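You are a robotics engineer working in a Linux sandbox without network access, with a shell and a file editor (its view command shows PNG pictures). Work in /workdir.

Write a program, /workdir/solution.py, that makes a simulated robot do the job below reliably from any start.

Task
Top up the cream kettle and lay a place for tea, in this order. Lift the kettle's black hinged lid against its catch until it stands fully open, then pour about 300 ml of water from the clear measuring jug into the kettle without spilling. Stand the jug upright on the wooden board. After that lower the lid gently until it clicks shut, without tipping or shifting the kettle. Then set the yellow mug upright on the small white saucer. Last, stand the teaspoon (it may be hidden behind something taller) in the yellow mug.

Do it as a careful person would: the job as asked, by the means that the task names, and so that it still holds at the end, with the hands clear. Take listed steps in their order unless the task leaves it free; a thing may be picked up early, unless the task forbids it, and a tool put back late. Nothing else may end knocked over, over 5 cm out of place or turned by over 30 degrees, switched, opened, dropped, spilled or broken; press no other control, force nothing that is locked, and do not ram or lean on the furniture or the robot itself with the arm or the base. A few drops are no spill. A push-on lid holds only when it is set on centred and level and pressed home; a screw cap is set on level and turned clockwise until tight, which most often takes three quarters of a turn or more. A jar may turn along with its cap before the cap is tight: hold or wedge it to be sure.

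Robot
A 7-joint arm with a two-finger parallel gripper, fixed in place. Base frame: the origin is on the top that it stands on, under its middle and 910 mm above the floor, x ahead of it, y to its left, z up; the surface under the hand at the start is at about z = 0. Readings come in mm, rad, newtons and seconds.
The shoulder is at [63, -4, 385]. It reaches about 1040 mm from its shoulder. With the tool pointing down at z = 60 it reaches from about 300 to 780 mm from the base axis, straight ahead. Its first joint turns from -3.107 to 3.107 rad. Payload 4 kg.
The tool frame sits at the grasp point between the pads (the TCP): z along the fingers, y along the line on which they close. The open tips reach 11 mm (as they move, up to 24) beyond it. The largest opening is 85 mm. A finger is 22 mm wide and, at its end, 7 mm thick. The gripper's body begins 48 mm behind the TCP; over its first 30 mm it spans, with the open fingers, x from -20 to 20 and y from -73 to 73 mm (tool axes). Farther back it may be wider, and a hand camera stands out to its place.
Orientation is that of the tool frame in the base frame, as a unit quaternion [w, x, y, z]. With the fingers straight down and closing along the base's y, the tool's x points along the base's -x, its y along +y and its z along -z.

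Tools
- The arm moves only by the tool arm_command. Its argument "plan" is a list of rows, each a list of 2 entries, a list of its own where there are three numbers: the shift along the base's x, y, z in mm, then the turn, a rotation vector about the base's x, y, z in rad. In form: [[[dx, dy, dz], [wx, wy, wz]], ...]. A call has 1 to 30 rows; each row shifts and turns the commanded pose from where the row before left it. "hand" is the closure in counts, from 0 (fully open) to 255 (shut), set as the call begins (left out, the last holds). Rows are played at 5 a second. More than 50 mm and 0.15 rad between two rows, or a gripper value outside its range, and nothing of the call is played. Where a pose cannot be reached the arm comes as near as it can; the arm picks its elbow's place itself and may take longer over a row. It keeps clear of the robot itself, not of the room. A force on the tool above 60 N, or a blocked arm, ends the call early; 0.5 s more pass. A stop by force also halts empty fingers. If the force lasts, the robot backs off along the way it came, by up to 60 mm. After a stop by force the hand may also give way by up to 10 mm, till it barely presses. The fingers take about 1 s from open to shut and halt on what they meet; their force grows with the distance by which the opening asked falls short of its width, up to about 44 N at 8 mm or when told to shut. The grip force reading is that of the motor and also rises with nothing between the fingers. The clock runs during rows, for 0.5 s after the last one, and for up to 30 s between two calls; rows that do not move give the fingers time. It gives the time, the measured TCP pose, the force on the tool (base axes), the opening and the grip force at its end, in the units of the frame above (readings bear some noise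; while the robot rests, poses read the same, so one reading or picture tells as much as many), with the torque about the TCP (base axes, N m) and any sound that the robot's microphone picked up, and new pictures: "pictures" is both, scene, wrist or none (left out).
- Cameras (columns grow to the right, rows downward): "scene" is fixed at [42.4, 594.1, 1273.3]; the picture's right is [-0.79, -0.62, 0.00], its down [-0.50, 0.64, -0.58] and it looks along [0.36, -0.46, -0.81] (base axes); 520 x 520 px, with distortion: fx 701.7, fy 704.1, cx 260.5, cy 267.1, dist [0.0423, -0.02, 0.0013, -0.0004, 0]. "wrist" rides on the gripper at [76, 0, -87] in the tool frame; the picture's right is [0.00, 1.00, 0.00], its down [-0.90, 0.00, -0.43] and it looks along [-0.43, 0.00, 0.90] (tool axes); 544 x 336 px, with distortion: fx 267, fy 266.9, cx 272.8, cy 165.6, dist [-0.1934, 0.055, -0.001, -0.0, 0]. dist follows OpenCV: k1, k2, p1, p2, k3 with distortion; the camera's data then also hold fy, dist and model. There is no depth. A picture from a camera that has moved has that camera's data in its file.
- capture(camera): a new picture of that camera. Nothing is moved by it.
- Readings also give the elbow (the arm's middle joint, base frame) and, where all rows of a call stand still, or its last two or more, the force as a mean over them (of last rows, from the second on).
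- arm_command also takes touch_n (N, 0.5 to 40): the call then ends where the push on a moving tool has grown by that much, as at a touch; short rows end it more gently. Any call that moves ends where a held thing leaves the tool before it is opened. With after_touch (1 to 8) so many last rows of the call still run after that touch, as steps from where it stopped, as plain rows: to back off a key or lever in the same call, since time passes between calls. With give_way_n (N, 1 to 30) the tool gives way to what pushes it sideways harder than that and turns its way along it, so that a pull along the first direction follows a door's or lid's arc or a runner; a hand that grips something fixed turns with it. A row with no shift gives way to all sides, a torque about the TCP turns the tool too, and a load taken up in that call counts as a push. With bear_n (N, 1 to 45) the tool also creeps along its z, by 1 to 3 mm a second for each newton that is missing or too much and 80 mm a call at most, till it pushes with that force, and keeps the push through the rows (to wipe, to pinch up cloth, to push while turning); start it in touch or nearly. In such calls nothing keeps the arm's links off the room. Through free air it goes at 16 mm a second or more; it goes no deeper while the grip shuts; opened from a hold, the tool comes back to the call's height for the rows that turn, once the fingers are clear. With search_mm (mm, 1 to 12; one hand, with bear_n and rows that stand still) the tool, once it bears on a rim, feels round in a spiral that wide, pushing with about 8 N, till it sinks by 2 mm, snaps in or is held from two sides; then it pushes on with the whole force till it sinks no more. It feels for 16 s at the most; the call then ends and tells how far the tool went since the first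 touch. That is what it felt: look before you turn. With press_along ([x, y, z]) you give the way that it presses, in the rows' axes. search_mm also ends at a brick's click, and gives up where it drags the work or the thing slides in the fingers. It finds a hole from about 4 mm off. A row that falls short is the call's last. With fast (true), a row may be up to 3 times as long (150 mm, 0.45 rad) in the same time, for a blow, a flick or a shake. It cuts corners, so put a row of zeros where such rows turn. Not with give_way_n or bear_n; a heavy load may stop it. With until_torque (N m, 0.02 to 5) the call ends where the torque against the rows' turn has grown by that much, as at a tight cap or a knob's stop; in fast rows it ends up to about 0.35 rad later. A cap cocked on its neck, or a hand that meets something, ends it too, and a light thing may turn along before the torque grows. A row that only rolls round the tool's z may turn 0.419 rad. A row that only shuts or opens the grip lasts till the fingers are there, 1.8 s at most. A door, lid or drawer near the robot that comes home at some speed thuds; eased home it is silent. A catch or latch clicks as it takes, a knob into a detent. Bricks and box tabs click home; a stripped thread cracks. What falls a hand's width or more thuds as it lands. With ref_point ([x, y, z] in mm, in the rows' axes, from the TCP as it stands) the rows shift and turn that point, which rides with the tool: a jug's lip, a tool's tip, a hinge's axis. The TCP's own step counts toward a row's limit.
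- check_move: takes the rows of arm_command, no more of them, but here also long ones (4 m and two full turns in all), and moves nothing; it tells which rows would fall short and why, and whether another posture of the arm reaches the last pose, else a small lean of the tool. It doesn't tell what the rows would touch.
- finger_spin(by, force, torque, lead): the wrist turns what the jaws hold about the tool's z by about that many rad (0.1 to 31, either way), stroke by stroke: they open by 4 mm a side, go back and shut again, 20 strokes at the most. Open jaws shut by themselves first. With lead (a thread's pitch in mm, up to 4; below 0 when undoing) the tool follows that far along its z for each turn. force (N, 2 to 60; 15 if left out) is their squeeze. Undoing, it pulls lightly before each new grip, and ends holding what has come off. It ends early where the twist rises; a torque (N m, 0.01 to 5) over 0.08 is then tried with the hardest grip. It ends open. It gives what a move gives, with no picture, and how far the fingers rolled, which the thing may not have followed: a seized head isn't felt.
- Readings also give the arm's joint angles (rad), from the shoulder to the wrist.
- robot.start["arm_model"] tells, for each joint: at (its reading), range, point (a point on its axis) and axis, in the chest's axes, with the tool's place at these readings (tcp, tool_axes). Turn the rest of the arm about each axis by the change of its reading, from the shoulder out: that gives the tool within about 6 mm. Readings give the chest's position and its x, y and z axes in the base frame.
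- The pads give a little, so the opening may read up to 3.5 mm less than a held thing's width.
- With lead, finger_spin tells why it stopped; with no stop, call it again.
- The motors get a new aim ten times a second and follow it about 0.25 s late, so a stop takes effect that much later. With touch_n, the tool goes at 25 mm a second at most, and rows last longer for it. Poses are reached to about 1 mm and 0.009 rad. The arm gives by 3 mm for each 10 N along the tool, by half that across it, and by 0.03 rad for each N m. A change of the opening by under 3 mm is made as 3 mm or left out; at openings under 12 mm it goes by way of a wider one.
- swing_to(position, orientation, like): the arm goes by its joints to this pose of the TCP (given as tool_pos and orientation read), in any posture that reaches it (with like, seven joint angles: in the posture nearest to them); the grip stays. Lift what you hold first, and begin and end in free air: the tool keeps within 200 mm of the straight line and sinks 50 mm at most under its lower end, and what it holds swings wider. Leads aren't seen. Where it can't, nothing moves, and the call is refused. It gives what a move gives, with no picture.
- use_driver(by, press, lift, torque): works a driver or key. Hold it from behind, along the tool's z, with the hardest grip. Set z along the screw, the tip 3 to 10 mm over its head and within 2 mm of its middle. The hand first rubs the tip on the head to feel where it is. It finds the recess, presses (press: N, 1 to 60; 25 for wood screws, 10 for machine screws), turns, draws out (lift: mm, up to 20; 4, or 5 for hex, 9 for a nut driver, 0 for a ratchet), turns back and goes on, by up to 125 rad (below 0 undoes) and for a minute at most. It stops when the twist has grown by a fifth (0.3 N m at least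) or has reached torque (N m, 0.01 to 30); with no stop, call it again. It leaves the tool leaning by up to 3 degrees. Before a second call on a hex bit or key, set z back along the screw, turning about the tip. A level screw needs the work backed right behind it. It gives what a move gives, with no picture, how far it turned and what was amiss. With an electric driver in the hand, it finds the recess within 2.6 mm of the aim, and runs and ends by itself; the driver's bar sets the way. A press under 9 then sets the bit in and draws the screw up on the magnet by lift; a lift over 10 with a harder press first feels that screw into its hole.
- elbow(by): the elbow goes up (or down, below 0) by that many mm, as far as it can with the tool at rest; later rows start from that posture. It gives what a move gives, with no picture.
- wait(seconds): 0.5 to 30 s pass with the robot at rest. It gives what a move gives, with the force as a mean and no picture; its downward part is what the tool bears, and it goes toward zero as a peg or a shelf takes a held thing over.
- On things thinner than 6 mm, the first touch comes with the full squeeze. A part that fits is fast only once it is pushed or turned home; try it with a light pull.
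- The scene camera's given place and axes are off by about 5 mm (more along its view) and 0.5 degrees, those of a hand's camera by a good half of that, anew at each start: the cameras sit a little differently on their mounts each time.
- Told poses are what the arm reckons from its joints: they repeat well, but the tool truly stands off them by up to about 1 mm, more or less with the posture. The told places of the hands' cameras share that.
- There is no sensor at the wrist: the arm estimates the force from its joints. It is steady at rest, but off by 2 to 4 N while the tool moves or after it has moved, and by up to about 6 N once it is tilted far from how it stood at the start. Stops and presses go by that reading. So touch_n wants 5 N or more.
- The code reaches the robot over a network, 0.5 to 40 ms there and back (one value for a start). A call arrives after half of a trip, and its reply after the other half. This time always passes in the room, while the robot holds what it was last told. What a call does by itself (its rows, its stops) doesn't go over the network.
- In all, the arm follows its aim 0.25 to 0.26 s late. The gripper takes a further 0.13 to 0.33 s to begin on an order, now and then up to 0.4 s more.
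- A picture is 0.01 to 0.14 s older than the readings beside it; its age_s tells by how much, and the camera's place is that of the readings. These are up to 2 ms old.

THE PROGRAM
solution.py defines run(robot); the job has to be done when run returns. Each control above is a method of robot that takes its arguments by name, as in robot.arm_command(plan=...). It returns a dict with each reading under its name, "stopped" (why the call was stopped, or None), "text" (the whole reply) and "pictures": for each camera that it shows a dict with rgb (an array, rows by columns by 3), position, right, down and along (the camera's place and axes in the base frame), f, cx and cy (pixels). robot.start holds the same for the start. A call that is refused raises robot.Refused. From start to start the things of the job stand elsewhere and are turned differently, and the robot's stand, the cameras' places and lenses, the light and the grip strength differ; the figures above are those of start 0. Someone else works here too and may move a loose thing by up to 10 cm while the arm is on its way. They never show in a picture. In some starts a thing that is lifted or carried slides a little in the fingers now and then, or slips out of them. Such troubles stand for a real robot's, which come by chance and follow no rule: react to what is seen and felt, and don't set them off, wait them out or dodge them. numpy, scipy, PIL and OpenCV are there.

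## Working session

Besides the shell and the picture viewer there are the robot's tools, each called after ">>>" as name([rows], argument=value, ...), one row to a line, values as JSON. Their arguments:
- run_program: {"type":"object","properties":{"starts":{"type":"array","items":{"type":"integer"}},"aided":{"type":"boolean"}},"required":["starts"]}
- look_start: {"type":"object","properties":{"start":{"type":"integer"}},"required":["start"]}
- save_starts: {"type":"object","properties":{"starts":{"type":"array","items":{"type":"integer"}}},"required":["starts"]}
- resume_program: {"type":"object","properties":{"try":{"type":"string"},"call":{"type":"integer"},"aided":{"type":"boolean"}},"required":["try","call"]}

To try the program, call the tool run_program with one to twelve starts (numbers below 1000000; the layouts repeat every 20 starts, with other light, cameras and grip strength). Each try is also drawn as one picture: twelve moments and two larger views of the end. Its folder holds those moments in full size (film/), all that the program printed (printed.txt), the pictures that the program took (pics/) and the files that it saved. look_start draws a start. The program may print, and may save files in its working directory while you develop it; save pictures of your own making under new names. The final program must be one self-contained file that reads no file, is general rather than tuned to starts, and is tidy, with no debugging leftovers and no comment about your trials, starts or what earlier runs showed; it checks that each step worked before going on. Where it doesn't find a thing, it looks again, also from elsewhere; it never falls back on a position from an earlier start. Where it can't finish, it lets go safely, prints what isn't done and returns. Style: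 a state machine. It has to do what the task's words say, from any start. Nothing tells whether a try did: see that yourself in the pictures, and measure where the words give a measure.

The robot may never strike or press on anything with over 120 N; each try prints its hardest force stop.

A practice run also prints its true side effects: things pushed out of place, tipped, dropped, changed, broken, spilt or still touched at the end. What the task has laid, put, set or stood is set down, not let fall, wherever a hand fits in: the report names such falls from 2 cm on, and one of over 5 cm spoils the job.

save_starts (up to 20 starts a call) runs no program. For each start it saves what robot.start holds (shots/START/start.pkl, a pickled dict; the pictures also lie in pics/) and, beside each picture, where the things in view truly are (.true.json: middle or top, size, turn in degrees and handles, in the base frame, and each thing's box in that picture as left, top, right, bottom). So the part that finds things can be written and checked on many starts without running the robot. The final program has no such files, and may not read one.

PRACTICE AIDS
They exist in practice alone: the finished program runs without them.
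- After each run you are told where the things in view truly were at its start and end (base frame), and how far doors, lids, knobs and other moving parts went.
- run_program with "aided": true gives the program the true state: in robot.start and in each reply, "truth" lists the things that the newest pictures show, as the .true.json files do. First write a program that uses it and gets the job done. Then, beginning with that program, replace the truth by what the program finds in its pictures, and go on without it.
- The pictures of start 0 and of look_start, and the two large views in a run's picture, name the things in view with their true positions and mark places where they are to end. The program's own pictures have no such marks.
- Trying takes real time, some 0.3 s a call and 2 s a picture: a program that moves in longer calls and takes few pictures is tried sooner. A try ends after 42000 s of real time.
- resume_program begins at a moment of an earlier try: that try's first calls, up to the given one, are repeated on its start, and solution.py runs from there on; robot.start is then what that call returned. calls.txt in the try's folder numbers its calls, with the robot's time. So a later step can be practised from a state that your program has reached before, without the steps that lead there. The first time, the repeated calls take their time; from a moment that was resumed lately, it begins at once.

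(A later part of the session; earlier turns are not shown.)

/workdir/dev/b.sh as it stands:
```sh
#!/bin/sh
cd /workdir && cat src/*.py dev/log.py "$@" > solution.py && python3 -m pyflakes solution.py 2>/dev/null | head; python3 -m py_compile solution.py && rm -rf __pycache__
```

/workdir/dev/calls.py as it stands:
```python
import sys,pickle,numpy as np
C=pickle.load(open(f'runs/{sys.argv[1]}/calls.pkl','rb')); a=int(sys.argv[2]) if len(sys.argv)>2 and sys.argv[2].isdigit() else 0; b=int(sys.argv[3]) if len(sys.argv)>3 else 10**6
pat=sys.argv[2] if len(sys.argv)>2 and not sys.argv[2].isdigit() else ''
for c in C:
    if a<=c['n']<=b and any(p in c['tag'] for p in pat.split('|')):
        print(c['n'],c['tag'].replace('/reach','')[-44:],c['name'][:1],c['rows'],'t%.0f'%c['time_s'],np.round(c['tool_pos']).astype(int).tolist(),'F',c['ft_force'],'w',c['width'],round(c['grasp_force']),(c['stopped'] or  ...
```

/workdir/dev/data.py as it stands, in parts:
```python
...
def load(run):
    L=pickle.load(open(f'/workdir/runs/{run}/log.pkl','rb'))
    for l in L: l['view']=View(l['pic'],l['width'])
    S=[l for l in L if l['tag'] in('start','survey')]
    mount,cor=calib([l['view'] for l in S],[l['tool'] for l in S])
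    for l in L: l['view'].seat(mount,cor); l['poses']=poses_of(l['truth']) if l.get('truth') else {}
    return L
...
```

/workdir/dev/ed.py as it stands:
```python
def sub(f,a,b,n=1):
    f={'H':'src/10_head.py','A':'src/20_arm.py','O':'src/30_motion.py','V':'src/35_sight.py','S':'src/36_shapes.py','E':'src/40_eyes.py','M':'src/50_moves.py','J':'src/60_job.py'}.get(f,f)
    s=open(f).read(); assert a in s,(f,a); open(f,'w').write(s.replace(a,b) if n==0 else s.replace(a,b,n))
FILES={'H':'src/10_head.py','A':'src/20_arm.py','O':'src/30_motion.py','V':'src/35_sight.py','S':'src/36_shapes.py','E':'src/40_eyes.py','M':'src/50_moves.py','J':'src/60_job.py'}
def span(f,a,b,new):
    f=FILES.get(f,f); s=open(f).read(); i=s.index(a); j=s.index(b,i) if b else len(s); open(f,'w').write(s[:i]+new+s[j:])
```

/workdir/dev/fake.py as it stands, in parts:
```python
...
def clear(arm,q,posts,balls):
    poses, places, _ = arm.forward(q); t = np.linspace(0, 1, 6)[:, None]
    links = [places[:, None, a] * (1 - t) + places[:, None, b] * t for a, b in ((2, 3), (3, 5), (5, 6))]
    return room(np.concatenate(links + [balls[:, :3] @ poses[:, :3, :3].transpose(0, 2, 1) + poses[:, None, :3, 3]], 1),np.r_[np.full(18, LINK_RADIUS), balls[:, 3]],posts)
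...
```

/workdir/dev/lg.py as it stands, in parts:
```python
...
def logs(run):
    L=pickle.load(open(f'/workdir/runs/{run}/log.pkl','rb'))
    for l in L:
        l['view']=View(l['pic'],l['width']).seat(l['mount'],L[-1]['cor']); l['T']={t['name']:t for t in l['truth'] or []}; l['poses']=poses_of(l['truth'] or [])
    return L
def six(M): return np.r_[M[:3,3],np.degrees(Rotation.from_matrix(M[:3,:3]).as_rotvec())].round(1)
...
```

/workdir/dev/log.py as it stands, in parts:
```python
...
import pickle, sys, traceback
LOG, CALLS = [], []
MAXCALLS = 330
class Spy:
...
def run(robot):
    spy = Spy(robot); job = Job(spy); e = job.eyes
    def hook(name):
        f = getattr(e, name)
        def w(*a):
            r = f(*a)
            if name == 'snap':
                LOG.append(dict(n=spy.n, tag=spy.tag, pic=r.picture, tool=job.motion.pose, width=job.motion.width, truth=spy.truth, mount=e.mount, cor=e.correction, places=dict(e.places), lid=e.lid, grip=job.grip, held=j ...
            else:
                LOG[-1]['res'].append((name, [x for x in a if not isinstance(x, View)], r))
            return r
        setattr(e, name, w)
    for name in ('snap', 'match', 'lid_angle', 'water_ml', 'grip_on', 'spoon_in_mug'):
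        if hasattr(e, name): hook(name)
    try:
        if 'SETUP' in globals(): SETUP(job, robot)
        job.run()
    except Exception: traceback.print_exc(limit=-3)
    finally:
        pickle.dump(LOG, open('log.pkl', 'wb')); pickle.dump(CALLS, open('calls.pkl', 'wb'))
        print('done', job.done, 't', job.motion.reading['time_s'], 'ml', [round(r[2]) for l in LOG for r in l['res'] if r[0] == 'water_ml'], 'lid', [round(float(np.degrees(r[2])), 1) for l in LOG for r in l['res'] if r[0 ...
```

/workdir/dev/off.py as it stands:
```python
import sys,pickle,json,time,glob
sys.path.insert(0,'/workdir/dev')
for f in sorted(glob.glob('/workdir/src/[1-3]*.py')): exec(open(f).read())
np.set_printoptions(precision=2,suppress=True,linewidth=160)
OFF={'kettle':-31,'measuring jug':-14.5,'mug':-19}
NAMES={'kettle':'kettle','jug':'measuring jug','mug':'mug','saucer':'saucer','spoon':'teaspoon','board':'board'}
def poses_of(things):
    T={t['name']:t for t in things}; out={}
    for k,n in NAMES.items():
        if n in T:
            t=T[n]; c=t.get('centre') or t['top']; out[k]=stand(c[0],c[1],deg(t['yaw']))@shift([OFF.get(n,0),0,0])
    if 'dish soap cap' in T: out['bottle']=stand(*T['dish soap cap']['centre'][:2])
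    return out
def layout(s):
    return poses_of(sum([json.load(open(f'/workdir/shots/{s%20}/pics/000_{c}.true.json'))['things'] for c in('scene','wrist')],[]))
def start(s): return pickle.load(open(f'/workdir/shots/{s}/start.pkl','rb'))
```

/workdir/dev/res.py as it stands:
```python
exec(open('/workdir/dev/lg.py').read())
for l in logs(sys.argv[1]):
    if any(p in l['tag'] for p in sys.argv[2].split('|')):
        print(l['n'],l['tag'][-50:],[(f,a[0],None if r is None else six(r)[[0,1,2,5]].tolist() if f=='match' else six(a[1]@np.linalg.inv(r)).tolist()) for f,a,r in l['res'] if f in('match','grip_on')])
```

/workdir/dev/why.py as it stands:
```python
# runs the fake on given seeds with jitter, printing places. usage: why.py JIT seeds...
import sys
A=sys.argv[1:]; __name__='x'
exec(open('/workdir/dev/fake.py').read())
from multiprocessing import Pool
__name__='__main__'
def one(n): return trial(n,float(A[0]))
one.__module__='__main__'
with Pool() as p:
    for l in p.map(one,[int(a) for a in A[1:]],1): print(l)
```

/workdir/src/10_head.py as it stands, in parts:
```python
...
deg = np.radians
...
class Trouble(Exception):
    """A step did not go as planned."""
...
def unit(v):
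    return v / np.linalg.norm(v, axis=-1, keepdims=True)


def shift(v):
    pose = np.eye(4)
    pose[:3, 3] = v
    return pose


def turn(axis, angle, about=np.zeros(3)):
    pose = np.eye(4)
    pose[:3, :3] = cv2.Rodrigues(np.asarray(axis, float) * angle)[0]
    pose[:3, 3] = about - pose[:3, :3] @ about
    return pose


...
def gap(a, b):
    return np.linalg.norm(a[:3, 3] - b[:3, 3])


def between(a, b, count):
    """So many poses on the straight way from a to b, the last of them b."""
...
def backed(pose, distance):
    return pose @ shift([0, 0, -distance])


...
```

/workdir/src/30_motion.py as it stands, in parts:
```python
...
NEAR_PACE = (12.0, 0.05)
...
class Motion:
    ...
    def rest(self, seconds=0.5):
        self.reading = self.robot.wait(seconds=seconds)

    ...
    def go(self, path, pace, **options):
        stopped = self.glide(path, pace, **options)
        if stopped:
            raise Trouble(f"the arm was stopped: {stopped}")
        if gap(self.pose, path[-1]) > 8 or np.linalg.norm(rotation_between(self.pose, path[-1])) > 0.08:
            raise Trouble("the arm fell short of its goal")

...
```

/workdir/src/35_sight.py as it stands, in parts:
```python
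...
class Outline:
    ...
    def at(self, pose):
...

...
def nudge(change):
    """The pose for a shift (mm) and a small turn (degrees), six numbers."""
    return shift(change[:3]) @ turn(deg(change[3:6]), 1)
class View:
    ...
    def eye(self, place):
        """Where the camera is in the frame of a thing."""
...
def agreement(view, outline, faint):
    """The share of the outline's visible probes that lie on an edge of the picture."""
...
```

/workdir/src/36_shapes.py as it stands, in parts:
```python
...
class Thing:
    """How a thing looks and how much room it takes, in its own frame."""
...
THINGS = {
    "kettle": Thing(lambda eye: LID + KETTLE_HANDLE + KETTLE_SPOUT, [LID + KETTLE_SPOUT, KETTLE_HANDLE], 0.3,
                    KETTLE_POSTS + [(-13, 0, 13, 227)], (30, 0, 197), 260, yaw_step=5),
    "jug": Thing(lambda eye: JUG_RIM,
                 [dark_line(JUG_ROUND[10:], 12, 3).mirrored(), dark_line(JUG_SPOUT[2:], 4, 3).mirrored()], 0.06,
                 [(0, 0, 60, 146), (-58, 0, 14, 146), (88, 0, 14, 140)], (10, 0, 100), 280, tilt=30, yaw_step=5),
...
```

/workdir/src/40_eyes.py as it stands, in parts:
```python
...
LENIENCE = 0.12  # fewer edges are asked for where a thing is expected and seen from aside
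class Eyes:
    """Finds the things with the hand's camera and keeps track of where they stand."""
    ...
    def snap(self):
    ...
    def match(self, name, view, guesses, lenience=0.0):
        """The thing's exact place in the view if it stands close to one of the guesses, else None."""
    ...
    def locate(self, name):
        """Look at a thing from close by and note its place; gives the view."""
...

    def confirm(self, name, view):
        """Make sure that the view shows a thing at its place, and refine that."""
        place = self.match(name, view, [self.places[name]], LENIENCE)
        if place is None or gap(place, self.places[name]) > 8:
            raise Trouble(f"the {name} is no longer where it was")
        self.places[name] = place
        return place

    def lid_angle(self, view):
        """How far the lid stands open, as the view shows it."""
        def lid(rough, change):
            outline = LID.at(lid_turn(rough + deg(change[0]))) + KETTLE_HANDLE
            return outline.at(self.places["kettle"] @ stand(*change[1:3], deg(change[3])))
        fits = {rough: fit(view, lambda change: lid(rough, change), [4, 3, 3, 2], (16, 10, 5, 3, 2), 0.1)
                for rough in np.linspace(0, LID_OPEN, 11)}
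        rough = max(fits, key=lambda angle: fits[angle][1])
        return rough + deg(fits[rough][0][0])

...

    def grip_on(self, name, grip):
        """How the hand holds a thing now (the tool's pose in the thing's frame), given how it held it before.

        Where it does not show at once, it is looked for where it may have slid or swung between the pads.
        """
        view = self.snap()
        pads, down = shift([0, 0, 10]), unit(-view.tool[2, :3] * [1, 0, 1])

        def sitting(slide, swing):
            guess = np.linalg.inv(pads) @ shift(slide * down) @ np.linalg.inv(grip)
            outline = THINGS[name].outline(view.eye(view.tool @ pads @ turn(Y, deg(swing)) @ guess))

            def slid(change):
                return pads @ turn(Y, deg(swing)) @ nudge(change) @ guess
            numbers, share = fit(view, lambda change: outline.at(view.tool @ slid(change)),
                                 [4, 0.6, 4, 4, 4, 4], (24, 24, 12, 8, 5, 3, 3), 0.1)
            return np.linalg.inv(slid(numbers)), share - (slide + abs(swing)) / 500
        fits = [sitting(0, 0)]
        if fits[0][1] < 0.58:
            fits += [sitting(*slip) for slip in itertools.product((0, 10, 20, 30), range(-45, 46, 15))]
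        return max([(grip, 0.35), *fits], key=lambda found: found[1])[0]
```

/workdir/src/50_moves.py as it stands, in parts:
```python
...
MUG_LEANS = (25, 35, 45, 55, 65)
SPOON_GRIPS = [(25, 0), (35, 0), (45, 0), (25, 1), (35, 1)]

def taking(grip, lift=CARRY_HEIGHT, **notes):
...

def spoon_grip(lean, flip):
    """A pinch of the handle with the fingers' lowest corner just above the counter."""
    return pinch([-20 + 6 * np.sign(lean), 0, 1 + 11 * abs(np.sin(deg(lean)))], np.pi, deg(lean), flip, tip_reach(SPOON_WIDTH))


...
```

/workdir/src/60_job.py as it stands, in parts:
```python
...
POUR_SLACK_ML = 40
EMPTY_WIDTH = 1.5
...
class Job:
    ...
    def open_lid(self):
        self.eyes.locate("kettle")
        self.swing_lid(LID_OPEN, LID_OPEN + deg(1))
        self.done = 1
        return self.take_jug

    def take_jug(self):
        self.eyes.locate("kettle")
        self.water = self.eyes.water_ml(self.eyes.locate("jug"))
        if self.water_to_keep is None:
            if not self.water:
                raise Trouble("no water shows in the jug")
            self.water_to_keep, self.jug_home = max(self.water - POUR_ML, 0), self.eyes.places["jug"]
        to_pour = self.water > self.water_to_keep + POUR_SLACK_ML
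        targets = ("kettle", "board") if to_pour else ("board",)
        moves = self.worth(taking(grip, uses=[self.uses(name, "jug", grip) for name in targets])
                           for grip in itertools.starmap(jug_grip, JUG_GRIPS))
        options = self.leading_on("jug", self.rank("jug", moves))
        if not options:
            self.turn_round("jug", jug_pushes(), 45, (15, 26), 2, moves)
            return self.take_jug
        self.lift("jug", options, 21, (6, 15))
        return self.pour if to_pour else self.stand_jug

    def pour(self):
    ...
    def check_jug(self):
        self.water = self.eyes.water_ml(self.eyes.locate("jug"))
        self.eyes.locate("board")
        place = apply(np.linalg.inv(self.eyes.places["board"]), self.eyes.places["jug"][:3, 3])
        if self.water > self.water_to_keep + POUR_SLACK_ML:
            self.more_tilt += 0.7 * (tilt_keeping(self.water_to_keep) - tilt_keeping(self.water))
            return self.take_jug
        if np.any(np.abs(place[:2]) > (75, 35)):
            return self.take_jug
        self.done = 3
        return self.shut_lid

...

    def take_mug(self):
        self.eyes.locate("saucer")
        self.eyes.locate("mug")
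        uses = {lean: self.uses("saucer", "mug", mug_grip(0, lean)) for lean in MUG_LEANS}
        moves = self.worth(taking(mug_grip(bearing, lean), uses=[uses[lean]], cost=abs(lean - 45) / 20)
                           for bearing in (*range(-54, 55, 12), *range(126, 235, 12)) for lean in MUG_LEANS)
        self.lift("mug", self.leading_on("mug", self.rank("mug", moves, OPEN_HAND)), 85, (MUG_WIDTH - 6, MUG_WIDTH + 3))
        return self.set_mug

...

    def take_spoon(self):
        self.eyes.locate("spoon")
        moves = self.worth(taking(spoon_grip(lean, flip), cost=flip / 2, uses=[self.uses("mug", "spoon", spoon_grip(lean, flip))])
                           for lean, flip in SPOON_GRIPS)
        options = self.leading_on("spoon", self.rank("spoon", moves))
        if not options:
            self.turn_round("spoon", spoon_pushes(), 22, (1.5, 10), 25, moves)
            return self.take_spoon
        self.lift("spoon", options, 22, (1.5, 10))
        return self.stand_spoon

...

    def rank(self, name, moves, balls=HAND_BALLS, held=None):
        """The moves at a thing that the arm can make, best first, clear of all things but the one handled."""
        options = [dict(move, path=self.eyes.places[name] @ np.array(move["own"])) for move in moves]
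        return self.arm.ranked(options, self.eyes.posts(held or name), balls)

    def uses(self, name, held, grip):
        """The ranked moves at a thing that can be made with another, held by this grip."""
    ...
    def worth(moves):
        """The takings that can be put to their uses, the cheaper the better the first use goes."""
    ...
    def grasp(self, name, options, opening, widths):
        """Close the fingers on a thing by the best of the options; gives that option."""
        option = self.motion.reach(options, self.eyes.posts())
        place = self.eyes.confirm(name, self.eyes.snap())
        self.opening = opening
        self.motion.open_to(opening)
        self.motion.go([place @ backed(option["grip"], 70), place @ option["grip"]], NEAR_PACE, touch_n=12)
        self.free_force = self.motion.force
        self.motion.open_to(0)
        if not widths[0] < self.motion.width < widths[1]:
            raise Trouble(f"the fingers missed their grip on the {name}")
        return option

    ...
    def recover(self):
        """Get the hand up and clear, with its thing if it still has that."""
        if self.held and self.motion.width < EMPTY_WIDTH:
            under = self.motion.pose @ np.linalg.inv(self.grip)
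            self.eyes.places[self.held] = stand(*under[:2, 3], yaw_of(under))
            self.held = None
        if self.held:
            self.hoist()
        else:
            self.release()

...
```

```bash
cd /workdir; for s in 55 52; do python3 dev/res.py 018_start$s 'spoon' | cut -c1-150; python3 dev/calls.py 018_start$s ':spoon/open_to|recover' | cut -c1-150; python3 dev/calls.py 018_start$s 'spoon' | grep stopped | cut -c1-170; done
```

```text
186 take_spoon/locate:spoon/look/view_from [('match', 'spoon', [579.7, 290.7, 0.0, 98.7])]
189 take_spoon/turn_round:spoon/grasp:spoon [('match', 'spoon', [580.2, 291.8, 0.0, 99.0])]
200 take_spoon/locate:spoon/look/view_from [('match', 'spoon', [580.1, 289.1, 0.0, -51.3])]
204 take_spoon/lift:spoon/grasp:spoon [('match', 'spoon', [578.5, 289.6, 0.0, -50.7])]
213 take_spoon/locate:spoon/look/view_from [('match', 'spoon', [498.0, 261.5, 0.0, -46.7])]
216 take_spoon/locate:spoon/look/view_from [('match', 'spoon', [497.3, 261.2, 0.0, -47.2])]
219 take_spoon/lift:spoon/grasp:spoon [('match', 'spoon', [497.0, 261.2, 0.0, -46.4])]
225 on/set_down:mug/bring:mug/check_grip/grip_on:spoon [('grip_on', 'spoon', [0.0, 0.2, -0.1, 1.5, 0.5, -1.4])]
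229 /set_down:mug/bring:mug/recheck:mug/peek/view_from [('match', 'mug', [803.8, -177.9, 6.0, -89.6])]
233 stand_spoon/set_down:mug/check_grip/grip_on:spoon [('grip_on', 'spoon', [0.1, -1.2, -0.0, -3.2, 0.9, 0.3])]
242 check_spoon/locate:mug/look/view_from [('match', 'mug', [804.8, -178.7, 6.0, -90.9])]
73 recover/release/open_to a 3 t117 [277, -21, 278] F [-1.7, -1.3, 1.5] w 85.2 0  
80 recover/release/open_to a 3 t129 [277, 8, 232] F [-0.7, -1.3, -0.1] w 85.2 0  
190 e_spoon/turn_round:spoon/grasp:spoon/open_to a 3 t363 [580, 287, 125] F [-0.9, -1.5, -1.2] w 22.4 0  
192 e_spoon/turn_round:spoon/grasp:spoon/open_to a 3 t370 [583, 271, 27] F [0.1, 0.4, -1.3] w 7.6 27  
205 take_spoon/lift:spoon/grasp:spoon/open_to a 3 t408 [527, 355, 110] F [0.7, 1.9, -1.1] w 22.0 0  
207 take_spoon/lift:spoon/grasp:spoon/open_to a 3 t414 [560, 311, 27] F [0.4, 1.4, -1.2] w 0.0 22  
208 recover/release/open_to a 3 t416 [560, 311, 27] F [0.4, 1.4, -1.2] w 22.0 0  
209 recover/release a 9 t418 [525, 356, 110] F [2.7, 0.2, -1.1] w 22.0 0  
210 recover/release/open_to a 3 t420 [525, 356, 110] F [2.6, 0.1, -1.2] w 85.2 0  
220 take_spoon/lift:spoon/grasp:spoon/open_to a 3 t432 [440, 323, 109] F [1.5, -0.1, -1.4] w 21.6 0  
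222 take_spoon/lift:spoon/grasp:spoon/open_to a 3 t438 [478, 282, 27] F [1.0, 0.4, -1.9] w 7.6 27  
189 take_spoon/locate:spoon/look/view_from [('match', 'spoon', [752.8, 320.8, 0.0, -149.3])]
193 take_spoon/turn_round:spoon/grasp:spoon [('match', 'spoon', [750.7, 321.3, 0.0, -149.5])]
204 take_spoon/locate:spoon/look/view_from [('match', 'spoon', [650.2, 267.2, 0.0, -59.6])]
208 take_spoon/lift:spoon/grasp:spoon [('match', 'spoon', [647.4, 267.9, 0.0, -58.9])]
219 take_spoon/locate:spoon/look/view_from [('match', 'spoon', [647.2, 271.1, 0.0, -62.8])]
222 take_spoon/lift:spoon/grasp:spoon [('match', 'spoon', [645.5, 271.8, 0.0, -63.6])]
228 on/set_down:mug/bring:mug/check_grip/grip_on:spoon [('grip_on', 'spoon', [-0.2, 0.8, -0.5, 1.0, 1.0, 1.2])]
232 /set_down:mug/bring:mug/recheck:mug/peek/view_from [('match', 'mug', [852.7, -180.8, 6.0, 161.0])]
236 stand_spoon/set_down:mug/check_grip/grip_on:spoon [('grip_on', 'spoon', [0.3, -0.4, -0.1, -0.3, -0.1, -0.8])]
245 check_spoon/locate:mug/look/view_from [('match', 'mug', [853.3, -182.2, 6.0, 160.3])]
154 recover/release/open_to a 3 t320 [640, -264, 160] F [0.8, -1.1, -2.0] w 85.1 0  
194 e_spoon/turn_round:spoon/grasp:spoon/open_to a 3 t395 [721, 302, 114] F [1.2, -0.1, -1.3] w 22.1 0  
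196 e_spoon/turn_round:spoon/grasp:spoon/open_to a 3 t401 [763, 329, 28] F [1.0, 0.3, -1.1] w 7.3 23  
209 take_spoon/lift:spoon/grasp:spoon/open_to a 3 t436 [607, 341, 109] F [2.5, 0.6, 0.8] w 22.4 0  
211 take_spoon/lift:spoon/grasp:spoon/open_to a 3 t442 [633, 291, 26] F [3.2, 0.1, 0.0] w 7.6 23  
214 recover/release/open_to a 3 t446 [633, 292, 92] F [3.6, 0.7, -0.6] w 22.1 0  
215 recover/release a 9 t448 [603, 342, 173] F [2.2, 0.5, -0.8] w 22.1 0  
216 recover/release/open_to a 3 t450 [603, 342, 173] F [2.1, 0.5, -0.9] w 85.1 0  
223 take_spoon/lift:spoon/grasp:spoon/open_to a 3 t466 [608, 347, 109] F [3.0, 1.0, -0.7] w 21.6 0  
225 take_spoon/lift:spoon/grasp:spoon/open_to a 3 t472 [633, 296, 27] F [3.6, -0.4, 0.0] w 7.6 22  
213 take_spoon/lift:spoon a 17 t444 [633, 292, 92] F [3.2, 0.7, -0.8] w 0.0 17 stopped in row 5: the held thing left the tool; the commanded pose is  
```

```bash
cd /workdir; python3 dev/lg.py '166|190|196|204|207|222' 3 018_start42 >/dev/null; python3 - <<'EOF'
import pickle
C=pickle.load(open('/workdir/runs/018_start42/calls.pkl','rb'))
for c in C:
    if 203<=c['n']<=206: print(c['n'],c['joint angles'],c['note'])
EOF
```

```text
203 [-0.346, 1.049, -0.187, 0.618, -0.093, 0.874, 0.342] ["joints allow a turn about the tool's z of: [3.665, -2.967]"]
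205 [-0.267, 1.447, -0.068, 0.098, -0.08, 1.213, 0.297] ['out of reach, approached as far as the arm can: row 15 (row 15: joint 4 at its end (1 is at the shoulder); short by 12.0 mm and 0.017 rad)', "joints allow a turn about the tool's z of: [3.316, -2.618]"]
206 [-0.264, 1.424, -0.028, 0.038, -0.117, 1.288, 0.286] ['out of reach, approached as far as the arm can: row 4 (row 4: joint 4 at its end (1 is at the shoulder); short by 12.0 mm and 0.0 rad)', "joints allow a turn about the tool's z of: [3.316, -2.618]"]
```

View /workdir/view/a.png

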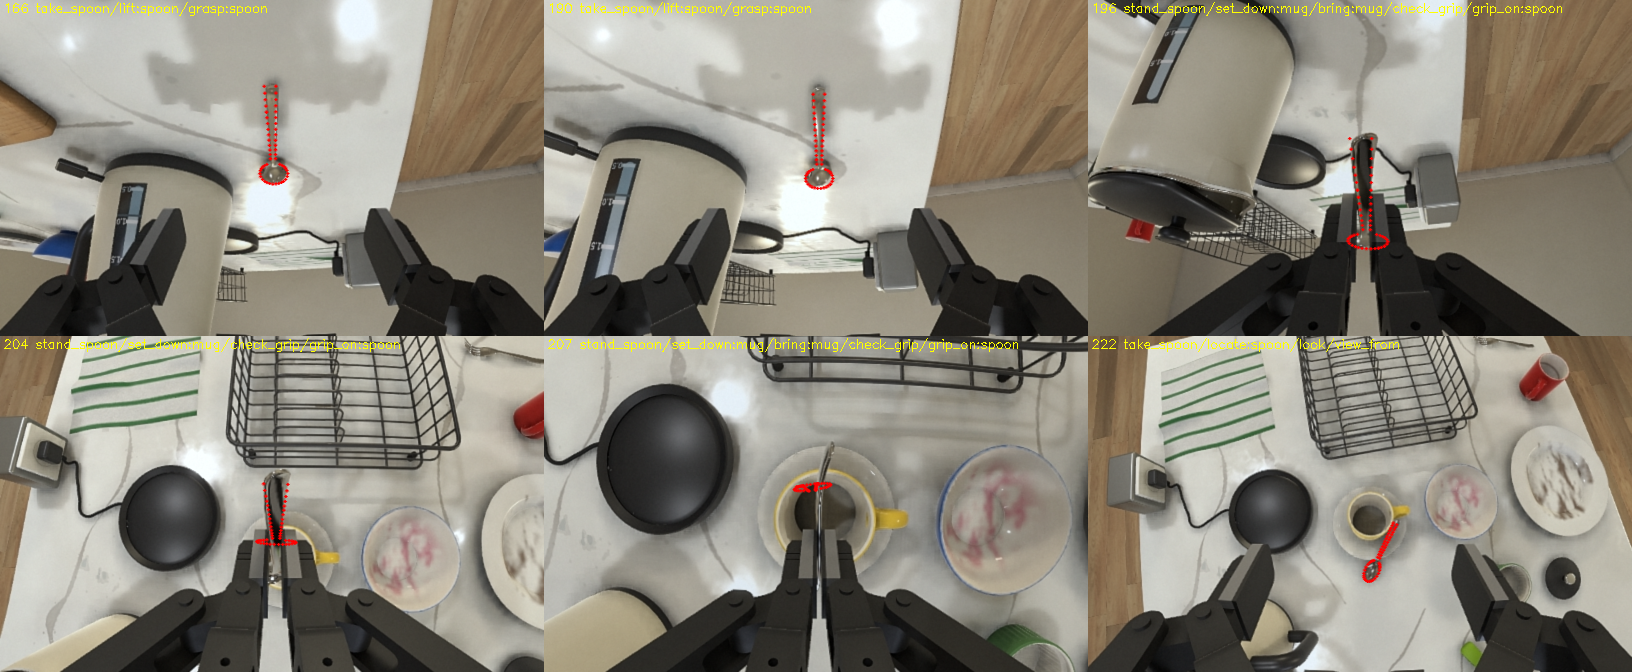

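```bash
cd /workdir; cat > dev/regrip.py <<'EOF'
exec(open('/workdir/dev/lg.py').read())
f0=fit; S=[]
def fit(*a,**k):
    r=f0(*a,**k); S.append(r[1]); return r
for run in sys.argv[2:]:
    out=[]
    for l in logs(run):
        for f,a,r in l['res']:
            if f=='grip_on' and a[0][0] in sys.argv[1]:
                v=l['view']; P=v.tool@np.linalg.inv(a[1]); a0=agreement(v,THINGS[a[0]].outline(v.eye(P)).at(P),.1)
                e=Eyes.__new__(Eyes); e.snap=lambda:l['view']; S.clear(); g=e.grip_on(*a); d=six(a[1]@np.linalg.inv(g)); 
                out.append(f"{a[0][0]}{l['n']}{'F' if a[0]=='spoon' and a[1][0,0]>0 else ''}:{a0:.2f}/{S[0]:.2f}"+(f">{max(S):.2f}" if len(S)>1 else '')+(f" {d.round().astype(int).tolist()}" if np.abs(d).max()>3 else ''))
    print(run[4:],' '.join(out))
EOF
export OMP_NUM_THREADS=1 OPENBLAS_NUM_THREADS=1; R=$(cd runs; ls -d 01[5-8]_*); python3 dev/regrip.py sm $R; python3 dev/regrip.py j $(cd runs; ls -d 018_*) | sed 's/ j[0-9]*:[0-9./]*\b\( j\|$\)/ .\1/g' | cut -c1-220
```

```text
start0 m219:0.49/0.89 m225:0.87/0.87 s259F:0.70/0.70 s273F:0.53/0.78
start12 m194:0.74/0.74 m200:0.74/0.74 s235F:0.71/0.91 s248F:0.71/0.81
start21 
start23 m191:0.36/0.71 m197:0.69/0.91 [1, 0, 0, 0, -1, 3] s230F:0.82/0.97 s237F:0.82/0.85
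start27 
start31 
start41 m153:0.65/0.90 m159:0.85/0.85 s196F:0.97/0.97 s204F:0.91/0.94
start43 m157:0.74/0.76 m163:0.74/0.76 s197F:0.85/1.00 s204F:0.82/0.82
start47 m172:0.19/0.88 m178:0.90/0.88 s214F:0.86/0.97 s221F:0.85/0.82
start51 
start40 m176:0.38/0.86 m182:0.86/0.86 s216:0.50/0.38>0.58 [3, 0, 3, 0, -12, 0] s225:0.38/0.42>0.50 [-13, -1, -10, -2, 28, -1]
start42 m145:0.70/0.87 m151:0.89/0.87 s196:0.38/0.62 s204:0.50/0.58>0.81 [-9, -1, -10, 0, 17, -2] s207:0.04/0.19>0.52 [3, -7, -24, -9, 22, -1]
start52 m172:0.38/0.69 m178:0.36/0.67 s228F:0.74/0.74 s236F:0.79/0.65
start54 m154:0.79/0.88 m161:0.64/0.74 s196F:0.85/0.97 s204F:0.73/0.69
start55 m169:0.36/0.71 m175:0.71/0.74 s225F:0.68/0.67 s233F:0.69/0.78 [0, -1, 0, -3, 1, 0]
start71 m175:0.33/0.86 m181:0.86/0.88 s215F:0.76/0.76 s222F:0.88/0.86
start40 j88:0.31/0.68 [2, -1, -4, -1, -2, 0] . j96:0.76/0.83 [1, 5, -1, 1, 0, -1] . j102:0.83/0.83 . j106:0.65/0.62 [-1, -4, 2, -1, 1, 1] .
start42 j64:0.19/0.74 [1, 3, -6, 4, 0, 2] j73:0.15/0.86 [2, 3, -6, 2, -1, 0] . j78:0.85/0.85 . j83:0.85/0.85 j85:0.26/0.86 [0, 4, -6, 2, 0, 0] .
start52 j79:0.47/0.76 [5, -7, -8, -2, -3, 2] j86:0.69/0.76 [-2, 7, 4, 2, 1, -2] . j91:0.50/0.82 . j96:0.76/0.86 [2, -4, -2, -1, -1, 1] . j108:0.21/0.85 [1, 1, -4, 1, 0, 0]
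start54 . j87:0.72/0.68 . j92:0.74/0.74 . j97:0.76/0.75 . j103:0.71/0.74
start55 . j102:0.69/0.74 . j107:0.74/0.74 . j112:0.74/0.74 . j118:0.74/0.72
start71 j100:0.29/0.65 [1, 4, -2, 1, -1, -1] . j109:0.71/0.71 . j115:0.71/0.71 . j119:0.72/0.72 .
```

```bash
cd /workdir; for s in 52 42; do python3 dev/res.py 018_start$s 'kettle' | grep match | cut -c1-130;  python3 dev/calls.py 018_start$s 'swing_lid' | grep -v 'travel\|release' | cut -c1-120 | sed 's/swing_lid//; s/grasp:kettle//' | head -$([ $s = 52 ] && echo 40 || echo 0); done
```

```text
26 open_lid/locate:kettle/look/view_from [('match', 'kettle', [663.9, 31.1, 0.0, -88.6])]
29 open_lid/swing_lid/grasp:kettle [('match', 'kettle', [663.9, 31.2, 0.0, -89.0])]
48 take_jug/locate:kettle/look/view_from [('match', 'kettle', [663.5, 30.4, 0.0, -90.0])]
65 take_jug/locate:kettle/look/view_from [('match', 'kettle', [663.7, 30.9, 0.0, -90.0])]
83 pour/bring:kettle/recheck:kettle/peek/view_from [('match', 'kettle', [661.8, 32.0, 0.0, -90.4])]
122 shut_lid/locate:kettle/look/view_from [('match', 'kettle', [663.5, 30.9, 0.0, -90.3])]
126 shut_lid/swing_lid/grasp:kettle [('match', 'kettle', [661.9, 28.7, 0.0, -89.3])]
30 open_lid///open_to a 3 t56 [643, 98, 323] F [2.2, 0.2, 1.1] w 49.3 0  
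31 open_lid// a 9 t60 [661, 52, 236] F [2.5, -0.4, -0.5] w 49.3 0  
32 open_lid///open_to a 3 t62 [660, 52, 236] F [1.1, -0.4, 0.3] w 23.5 23  
33 open_lid/ a 6 t64 [661, 45, 249] F [1.2, -1.7, -1.7] w 23.5 22  
34 open_lid/ a 6 t66 [661, 36, 261] F [3.3, -0.2, -1.4] w 23.5 23  
35 open_lid/ a 6 t67 [661, 25, 271] F [3.9, 1.3, -0.8] w 23.5 23  
36 open_lid/ a 6 t69 [661, 13, 279] F [1.3, 0.6, -2.8] w 23.5 23  
37 open_lid/ a 6 t71 [661, 0, 284] F [0.8, -0.3, -2.9] w 23.5 23  
38 open_lid/ a 6 t72 [661, -15, 288] F [2.7, 1.6, -2.0] w 23.5 23  
39 open_lid/ a 6 t74 [661, -29, 289] F [0.6, 1.0, -2.2] w 23.5 22  
40 open_lid/ a 6 t76 [661, -44, 288] F [-0.5, 1.5, -1.9] w 23.5 23  
41 open_lid/ a 6 t78 [660, -58, 285] F [-0.5, 0.9, -2.7] w 23.5 23  
127 shut_lid///open_to a 3 t269 [625, -136, 335] F [-1.2, 0.6, -1.7] w 49.3 0  
128 shut_lid// a 9 t273 [658, -59, 285] F [-1.2, -0.7, -2.6] w 49.3 0  
129 shut_lid///open_to a 3 t275 [657, -59, 285] F [-3.7, -0.6, -2.2] w 23.5 23  
130 shut_lid/ a 6 t277 [657, -45, 288] F [-1.6, -0.4, -4.3] w 23.5 23  
131 shut_lid/ a 6 t279 [657, -31, 289] F [0.0, 0.2, -1.7] w 23.5 23  
132 shut_lid/ a 6 t280 [657, -16, 287] F [0.4, 1.8, -2.1] w 23.5 23  
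133 shut_lid/ a 6 t282 [657, -2, 284] F [-3.1, 1.3, 1.1] w 23.5 23  
134 shut_lid/ a 6 t284 [657, 12, 278] F [1.7, 1.2, -1.2] w 23.5 23  
135 shut_lid/ a 6 t286 [657, 24, 270] F [-0.1, -0.8, -1.0] w 23.5 22  
136 shut_lid/ a 6 t288 [657, 35, 259] F [1.0, -0.9, 0.5] w 23.5 22  
137 shut_lid/ a 6 t289 [657, 44, 247] F [-0.5, -2.6, 0.1] w 23.5 23  
138 shut_lid//press_home a 21 t292 [657, 46, 242] F [0.9, -1.5, 1.0] w 23.5 23 stopped in row 10: the force on 
139 shut_lid//press_home a 21 t294 [658, 47, 238] F [0.2, -0.7, -0.5] w 23.5 23 stopped in row 11: the force on
28 open_lid/locate:kettle/look/view_from [('match', 'kettle', [715.0, 89.5, 0.0, -92.5])]
31 open_lid/swing_lid/grasp:kettle [('match', 'kettle', [715.9, 89.5, 0.0, -92.6])]
50 take_jug/locate:kettle/look/view_from [('match', 'kettle', [715.0, 90.6, 0.0, -93.4])]
69 pour/bring:kettle/recheck:kettle/peek/view_from [('match', 'kettle', [714.0, 90.4, 0.0, -93.7])]
108 shut_lid/locate:kettle/look/view_from [('match', 'kettle', [713.2, 90.4, 0.0, -93.7])]
112 shut_lid/swing_lid/grasp:kettle [('match', 'kettle', [715.9, 87.5, 0.0, -95.0])]
```

```bash
cd /workdir; cat > /tmp/e.py <<'EOF'
exec(open('dev/ed.py').read())
span('E','    def grip_on(self, name, grip):',None,'''    def grip_on(self, name, grip):
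        """How the hand holds a thing now (the tool's pose in the thing's frame), given how it held it before.

        Where it does not show at once, it is looked for where it may have slid or swung between the pads.
        """
        view = self.snap()
        pads, down = shift([0, 0, 10]), unit(-view.tool[2, :3] * [1, 0, 1])

        def sitting(slide, swing):
            guess = np.linalg.inv(pads) @ shift(slide * down) @ np.linalg.inv(grip)
            outline = THINGS[name].outline(view.eye(view.tool @ pads @ turn(Y, deg(swing)) @ guess))

            def slid(change):
                return pads @ turn(Y, deg(swing)) @ nudge(change) @ guess
            numbers, share = fit(view, lambda change: outline.at(view.tool @ slid(change)),
                                 [4, 0.6, 4, 4, 4, 4], (24, 24, 12, 8, 5, 3, 3), 0.1)
            return np.linalg.inv(slid(numbers)), share
        best, most = sitting(0, 0)
        if most > 0.5:
            return best
        fits = [sitting(*slip) for slip in itertools.product((0, 10, 20, 30), range(-45, 46, 15))]
        return max([(grip, max(0.62, most + 0.3)), *fits], key=lambda found: found[1])[0]


''')
span('E','    def confirm(self, name, view):','    def lid_angle','''    def confirm(self, name, view):
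        """Make sure that the view shows a thing at its place, and refine that."""
        place = self.match(name, view, [self.places[name]], LENIENCE)
        if place is None or gap(place, self.places[name]) > 12:
            raise Trouble(f"the {name} is no longer where it was")
        self.places[name] = between(self.places[name], place, 2)[0]
        return self.places[name]

    def last_glance(self, name):
        """Make sure that a thing is still there when the fingers, which hide part of it, have almost reached it."""
        if self.match(name, self.snap(), [self.places[name]], 2.5 * LENIENCE) is None:
            raise Trouble(f"the {name} is no longer where it was")

''')
sub('J','''        self.motion.go([place @ backed(option["grip"], 70), place @ option["grip"]], NEAR_PACE, touch_n=12)
''','''        self.motion.go([place @ backed(option["grip"], 60)], NEAR_PACE, touch_n=12)
        self.eyes.last_glance(name)
        self.motion.go([place @ option["grip"]], NEAR_PACE, touch_n=12)
''')
sub('M','SPOON_GRIPS = [(25, 0), (35, 0), (45, 0), (25, 1), (35, 1)]','SPOON_LEANS = (25, 35, 45, 52)')
sub('M','def spoon_grip(lean, flip):','def spoon_grip(lean, flip=0):')
sub('J','''        moves = self.worth(taking(spoon_grip(lean, flip), cost=flip / 2, uses=[self.uses("mug", "spoon", spoon_grip(lean, flip))])
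                           for lean, flip in SPOON_GRIPS)
''','''        moves = self.worth(taking(grip, uses=[self.uses("mug", "spoon", grip)]) for grip in map(spoon_grip, SPOON_LEANS))
''')
sub('M','SPOON_LEANS = (25, 35, 45, 52)','SPOON_LEANS = (25, 35, 45)')
sub('dev/log.py','MAXCALLS = 330','MAXCALLS = 420')
sub('dev/log.py',"""            r = f(*a)
""","""            SH.clear(); r = f(*a)
""")
sub('dev/log.py',"LOG, CALLS = [], []","""LOG, CALLS, SH = [], [], []
_laid = Thing.laid_on
def _l(s, v, g):
    r = _laid(s, v, g); SH.append(r[1]); return r
Thing.laid_on = _l""")
sub('dev/log.py',"""            return r
        setattr(e, name, w)""","""                if SH: LOG[-1]['share'] = max(SH)
            return r
        setattr(e, name, w)""")
sub('dev/log.py',"print('done', job.done,","print('glance', [(l['res'][0][1][0][:2], round(float(l['share']), 2)) for l in LOG if 'glance' in l['tag']]); print('done', job.done,")
EOF
python3 /tmp/e.py; export OMP_NUM_THREADS=1 OPENBLAS_NUM_THREADS=1; time timeout 570 python3 dev/fake.py 0 20 | cut -c1-200 | sed 's/bottle //; s/kettle/k/g'
```

```text
0 done 6 t384 cpu17 sw6 k3.9 jug10.2 jug5.6 k3.9 mug7.1 spoon12.0 spoon7.6 
1 done 6 t384 cpu18 sw5 k3.1 jug11.9 jug7.4 k3.7 mug7.6 spoon12.0 spoon7.7 
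2 done 6 t350 cpu16 sw6 bottle(34, 'stand_jug', array([ 503., -446.,  334.]), array([ 0.6,  0.6, -0.6])) k3.1 jug6.1 k3.9 mug7.6 spoon6.5 
3 done 6 t397 cpu20 sw6 k3.5 jug10.6 jug7.0 k3.7 mug7.6 spoon12.1 spoon8.0 
4 done 6 t404 cpu16 sw6 k3.9 jug11.3 jug6.8 k3.8 mug7.9 spoon12.0 spoon7.7 
5 done 6 t366 cpu14 sw6 k3.9 jug11.9 jug7.6 k3.8 mug7.8 spoon7.8 
6 done 6 t329 cpu13 sw5 k3.9 jug7.5 k3.9 mug8.1 spoon8.1 
7 done 6 t391 cpu18 sw7 k3.9 jug10.8 jug6.2 k3.7 mug8.1 spoon11.9 spoon7.7 
8 done 6 t397 cpu26 sw6 k2.9 jug11.7 jug7.4 k4.0 mug7.4 spoon12.0 spoon7.5 
9 done 6 t373 cpu14 sw6 k3.9 jug7.3 k3.8 mug7.6 spoon9.4 spoon6.5 
10 done 6 t378 cpu17 sw6 k3.9 jug10.5 jug6.5 k3.9 mug7.3 spoon12.1 spoon7.8 
11 done 6 t431 cpu47 sw9 k2.9 jug- jug8.3 jug3.6 k1.6 mug8.1 spoon12.0 spoon7.9 {"take_jug: it is out of the arm's reach": 1}
12 done 6 t402 cpu17 sw6 k3.1 jug10.8 jug7.1 k3.8 mug7.6 spoon- spoon- spoon8.8 spoon7.4 {"take_spoon: it is out of the arm's reach": 2}
13 done 6 t358 cpu15 sw4 k3.9 jug11.4 jug7.1 k3.9 mug7.7 spoon5.6 
14 done 6 t382 cpu16 sw3 k2.9 jug11.9 jug7.4 k3.4 mug8.1 spoon12.0 spoon7.8 
15 done 6 t403 cpu17 sw8 k3.9 jug- jug- jug3.0 k3.9 mug7.4 spoon11.6 spoon7.9 {"take_jug: it is out of the arm's reach": 2}
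16 done 6 t394 cpu15 sw5 k3.9 jug11.6 jug7.2 k3.8 mug7.4 spoon12.0 spoon7.5 
17 done 6 t414 cpu16 sw4 bottle(32, 'stand_jug', array([ 357., -510.,  321.]), array([ 0.6,  0.5, -0.6])) k3.4 jug11.8 jug7.3 k3.8 mug8.1 spoon10.4 spoon7.6 
18 done 6 t362 cpu14 sw4 k3.9 jug11.8 jug7.3 k3.8 mug6.8 spoon8.1 
19 done 6 t349 cpu12 sw5 k3.4 jug6.8 k3.8 mug7.6 spoon12.0 spoon7.6 
real	3m2.261s
user	5m55.570s
sys	0m0.142s
```

```bash
cd /workdir; cat > /tmp/e.py <<'EOF'
exec(open('dev/ed.py').read())
sub('J','''    def take_jug(self):
        self.eyes.locate("kettle")''','''    def take_jug(self):
        if self.held:
            return self.pour
        self.eyes.locate("kettle")''')
sub('J','''        to_pour = self.water > self.water_to_keep + POUR_SLACK_ML
        targets = ("kettle", "board") if to_pour else ("board",)
''','''        targets = ("kettle", "board") if self.more_to_pour() else ("board",)
''')
sub('J','''        return self.pour if to_pour else self.stand_jug
''','''        return self.pour
''')
sub('J','''            return self.take_jug
        bearing =''','''            return self.take_jug
        if not self.more_to_pour():
            return self.stand_jug
        bearing =''')
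sub('J','''        if self.water > self.water_to_keep + POUR_SLACK_ML:
            self.more_tilt''','''        if self.more_to_pour():
            self.more_tilt''')
sub('J','''    def take_mug(self):
''','''    def take_mug(self):
        if self.held:
            return self.set_mug
''')
sub('J','''    def take_spoon(self):
''','''    def take_spoon(self):
        if self.held:
            return self.stand_spoon
''')
sub('J','''    def rank(self, name''','''    def more_to_pour(self):
        return self.water > self.water_to_keep + POUR_SLACK_ML

    def rank(self, name''')
sub('J','''        if self.held and self.motion.width < EMPTY_WIDTH:
''','''        self.motion.rest(1)
        if self.held and self.motion.width < EMPTY_WIDTH:
''')
EOF
python3 /tmp/e.py; export OMP_NUM_THREADS=1 OPENBLAS_NUM_THREADS=1; python3 dev/why.py 0 2 6 | cut -c1-100; dev/b.sh
```

```text
2 done 6 t350 cpu15 sw6 bottle(34, 'stand_jug', array([ 503., -446.,  334.]), array([ 0.6,  0.6, -0.
6 done 6 t329 cpu13 sw5 bottle kettle3.9 jug7.5 kettle3.9 mug8.1 spoon8.1 
```

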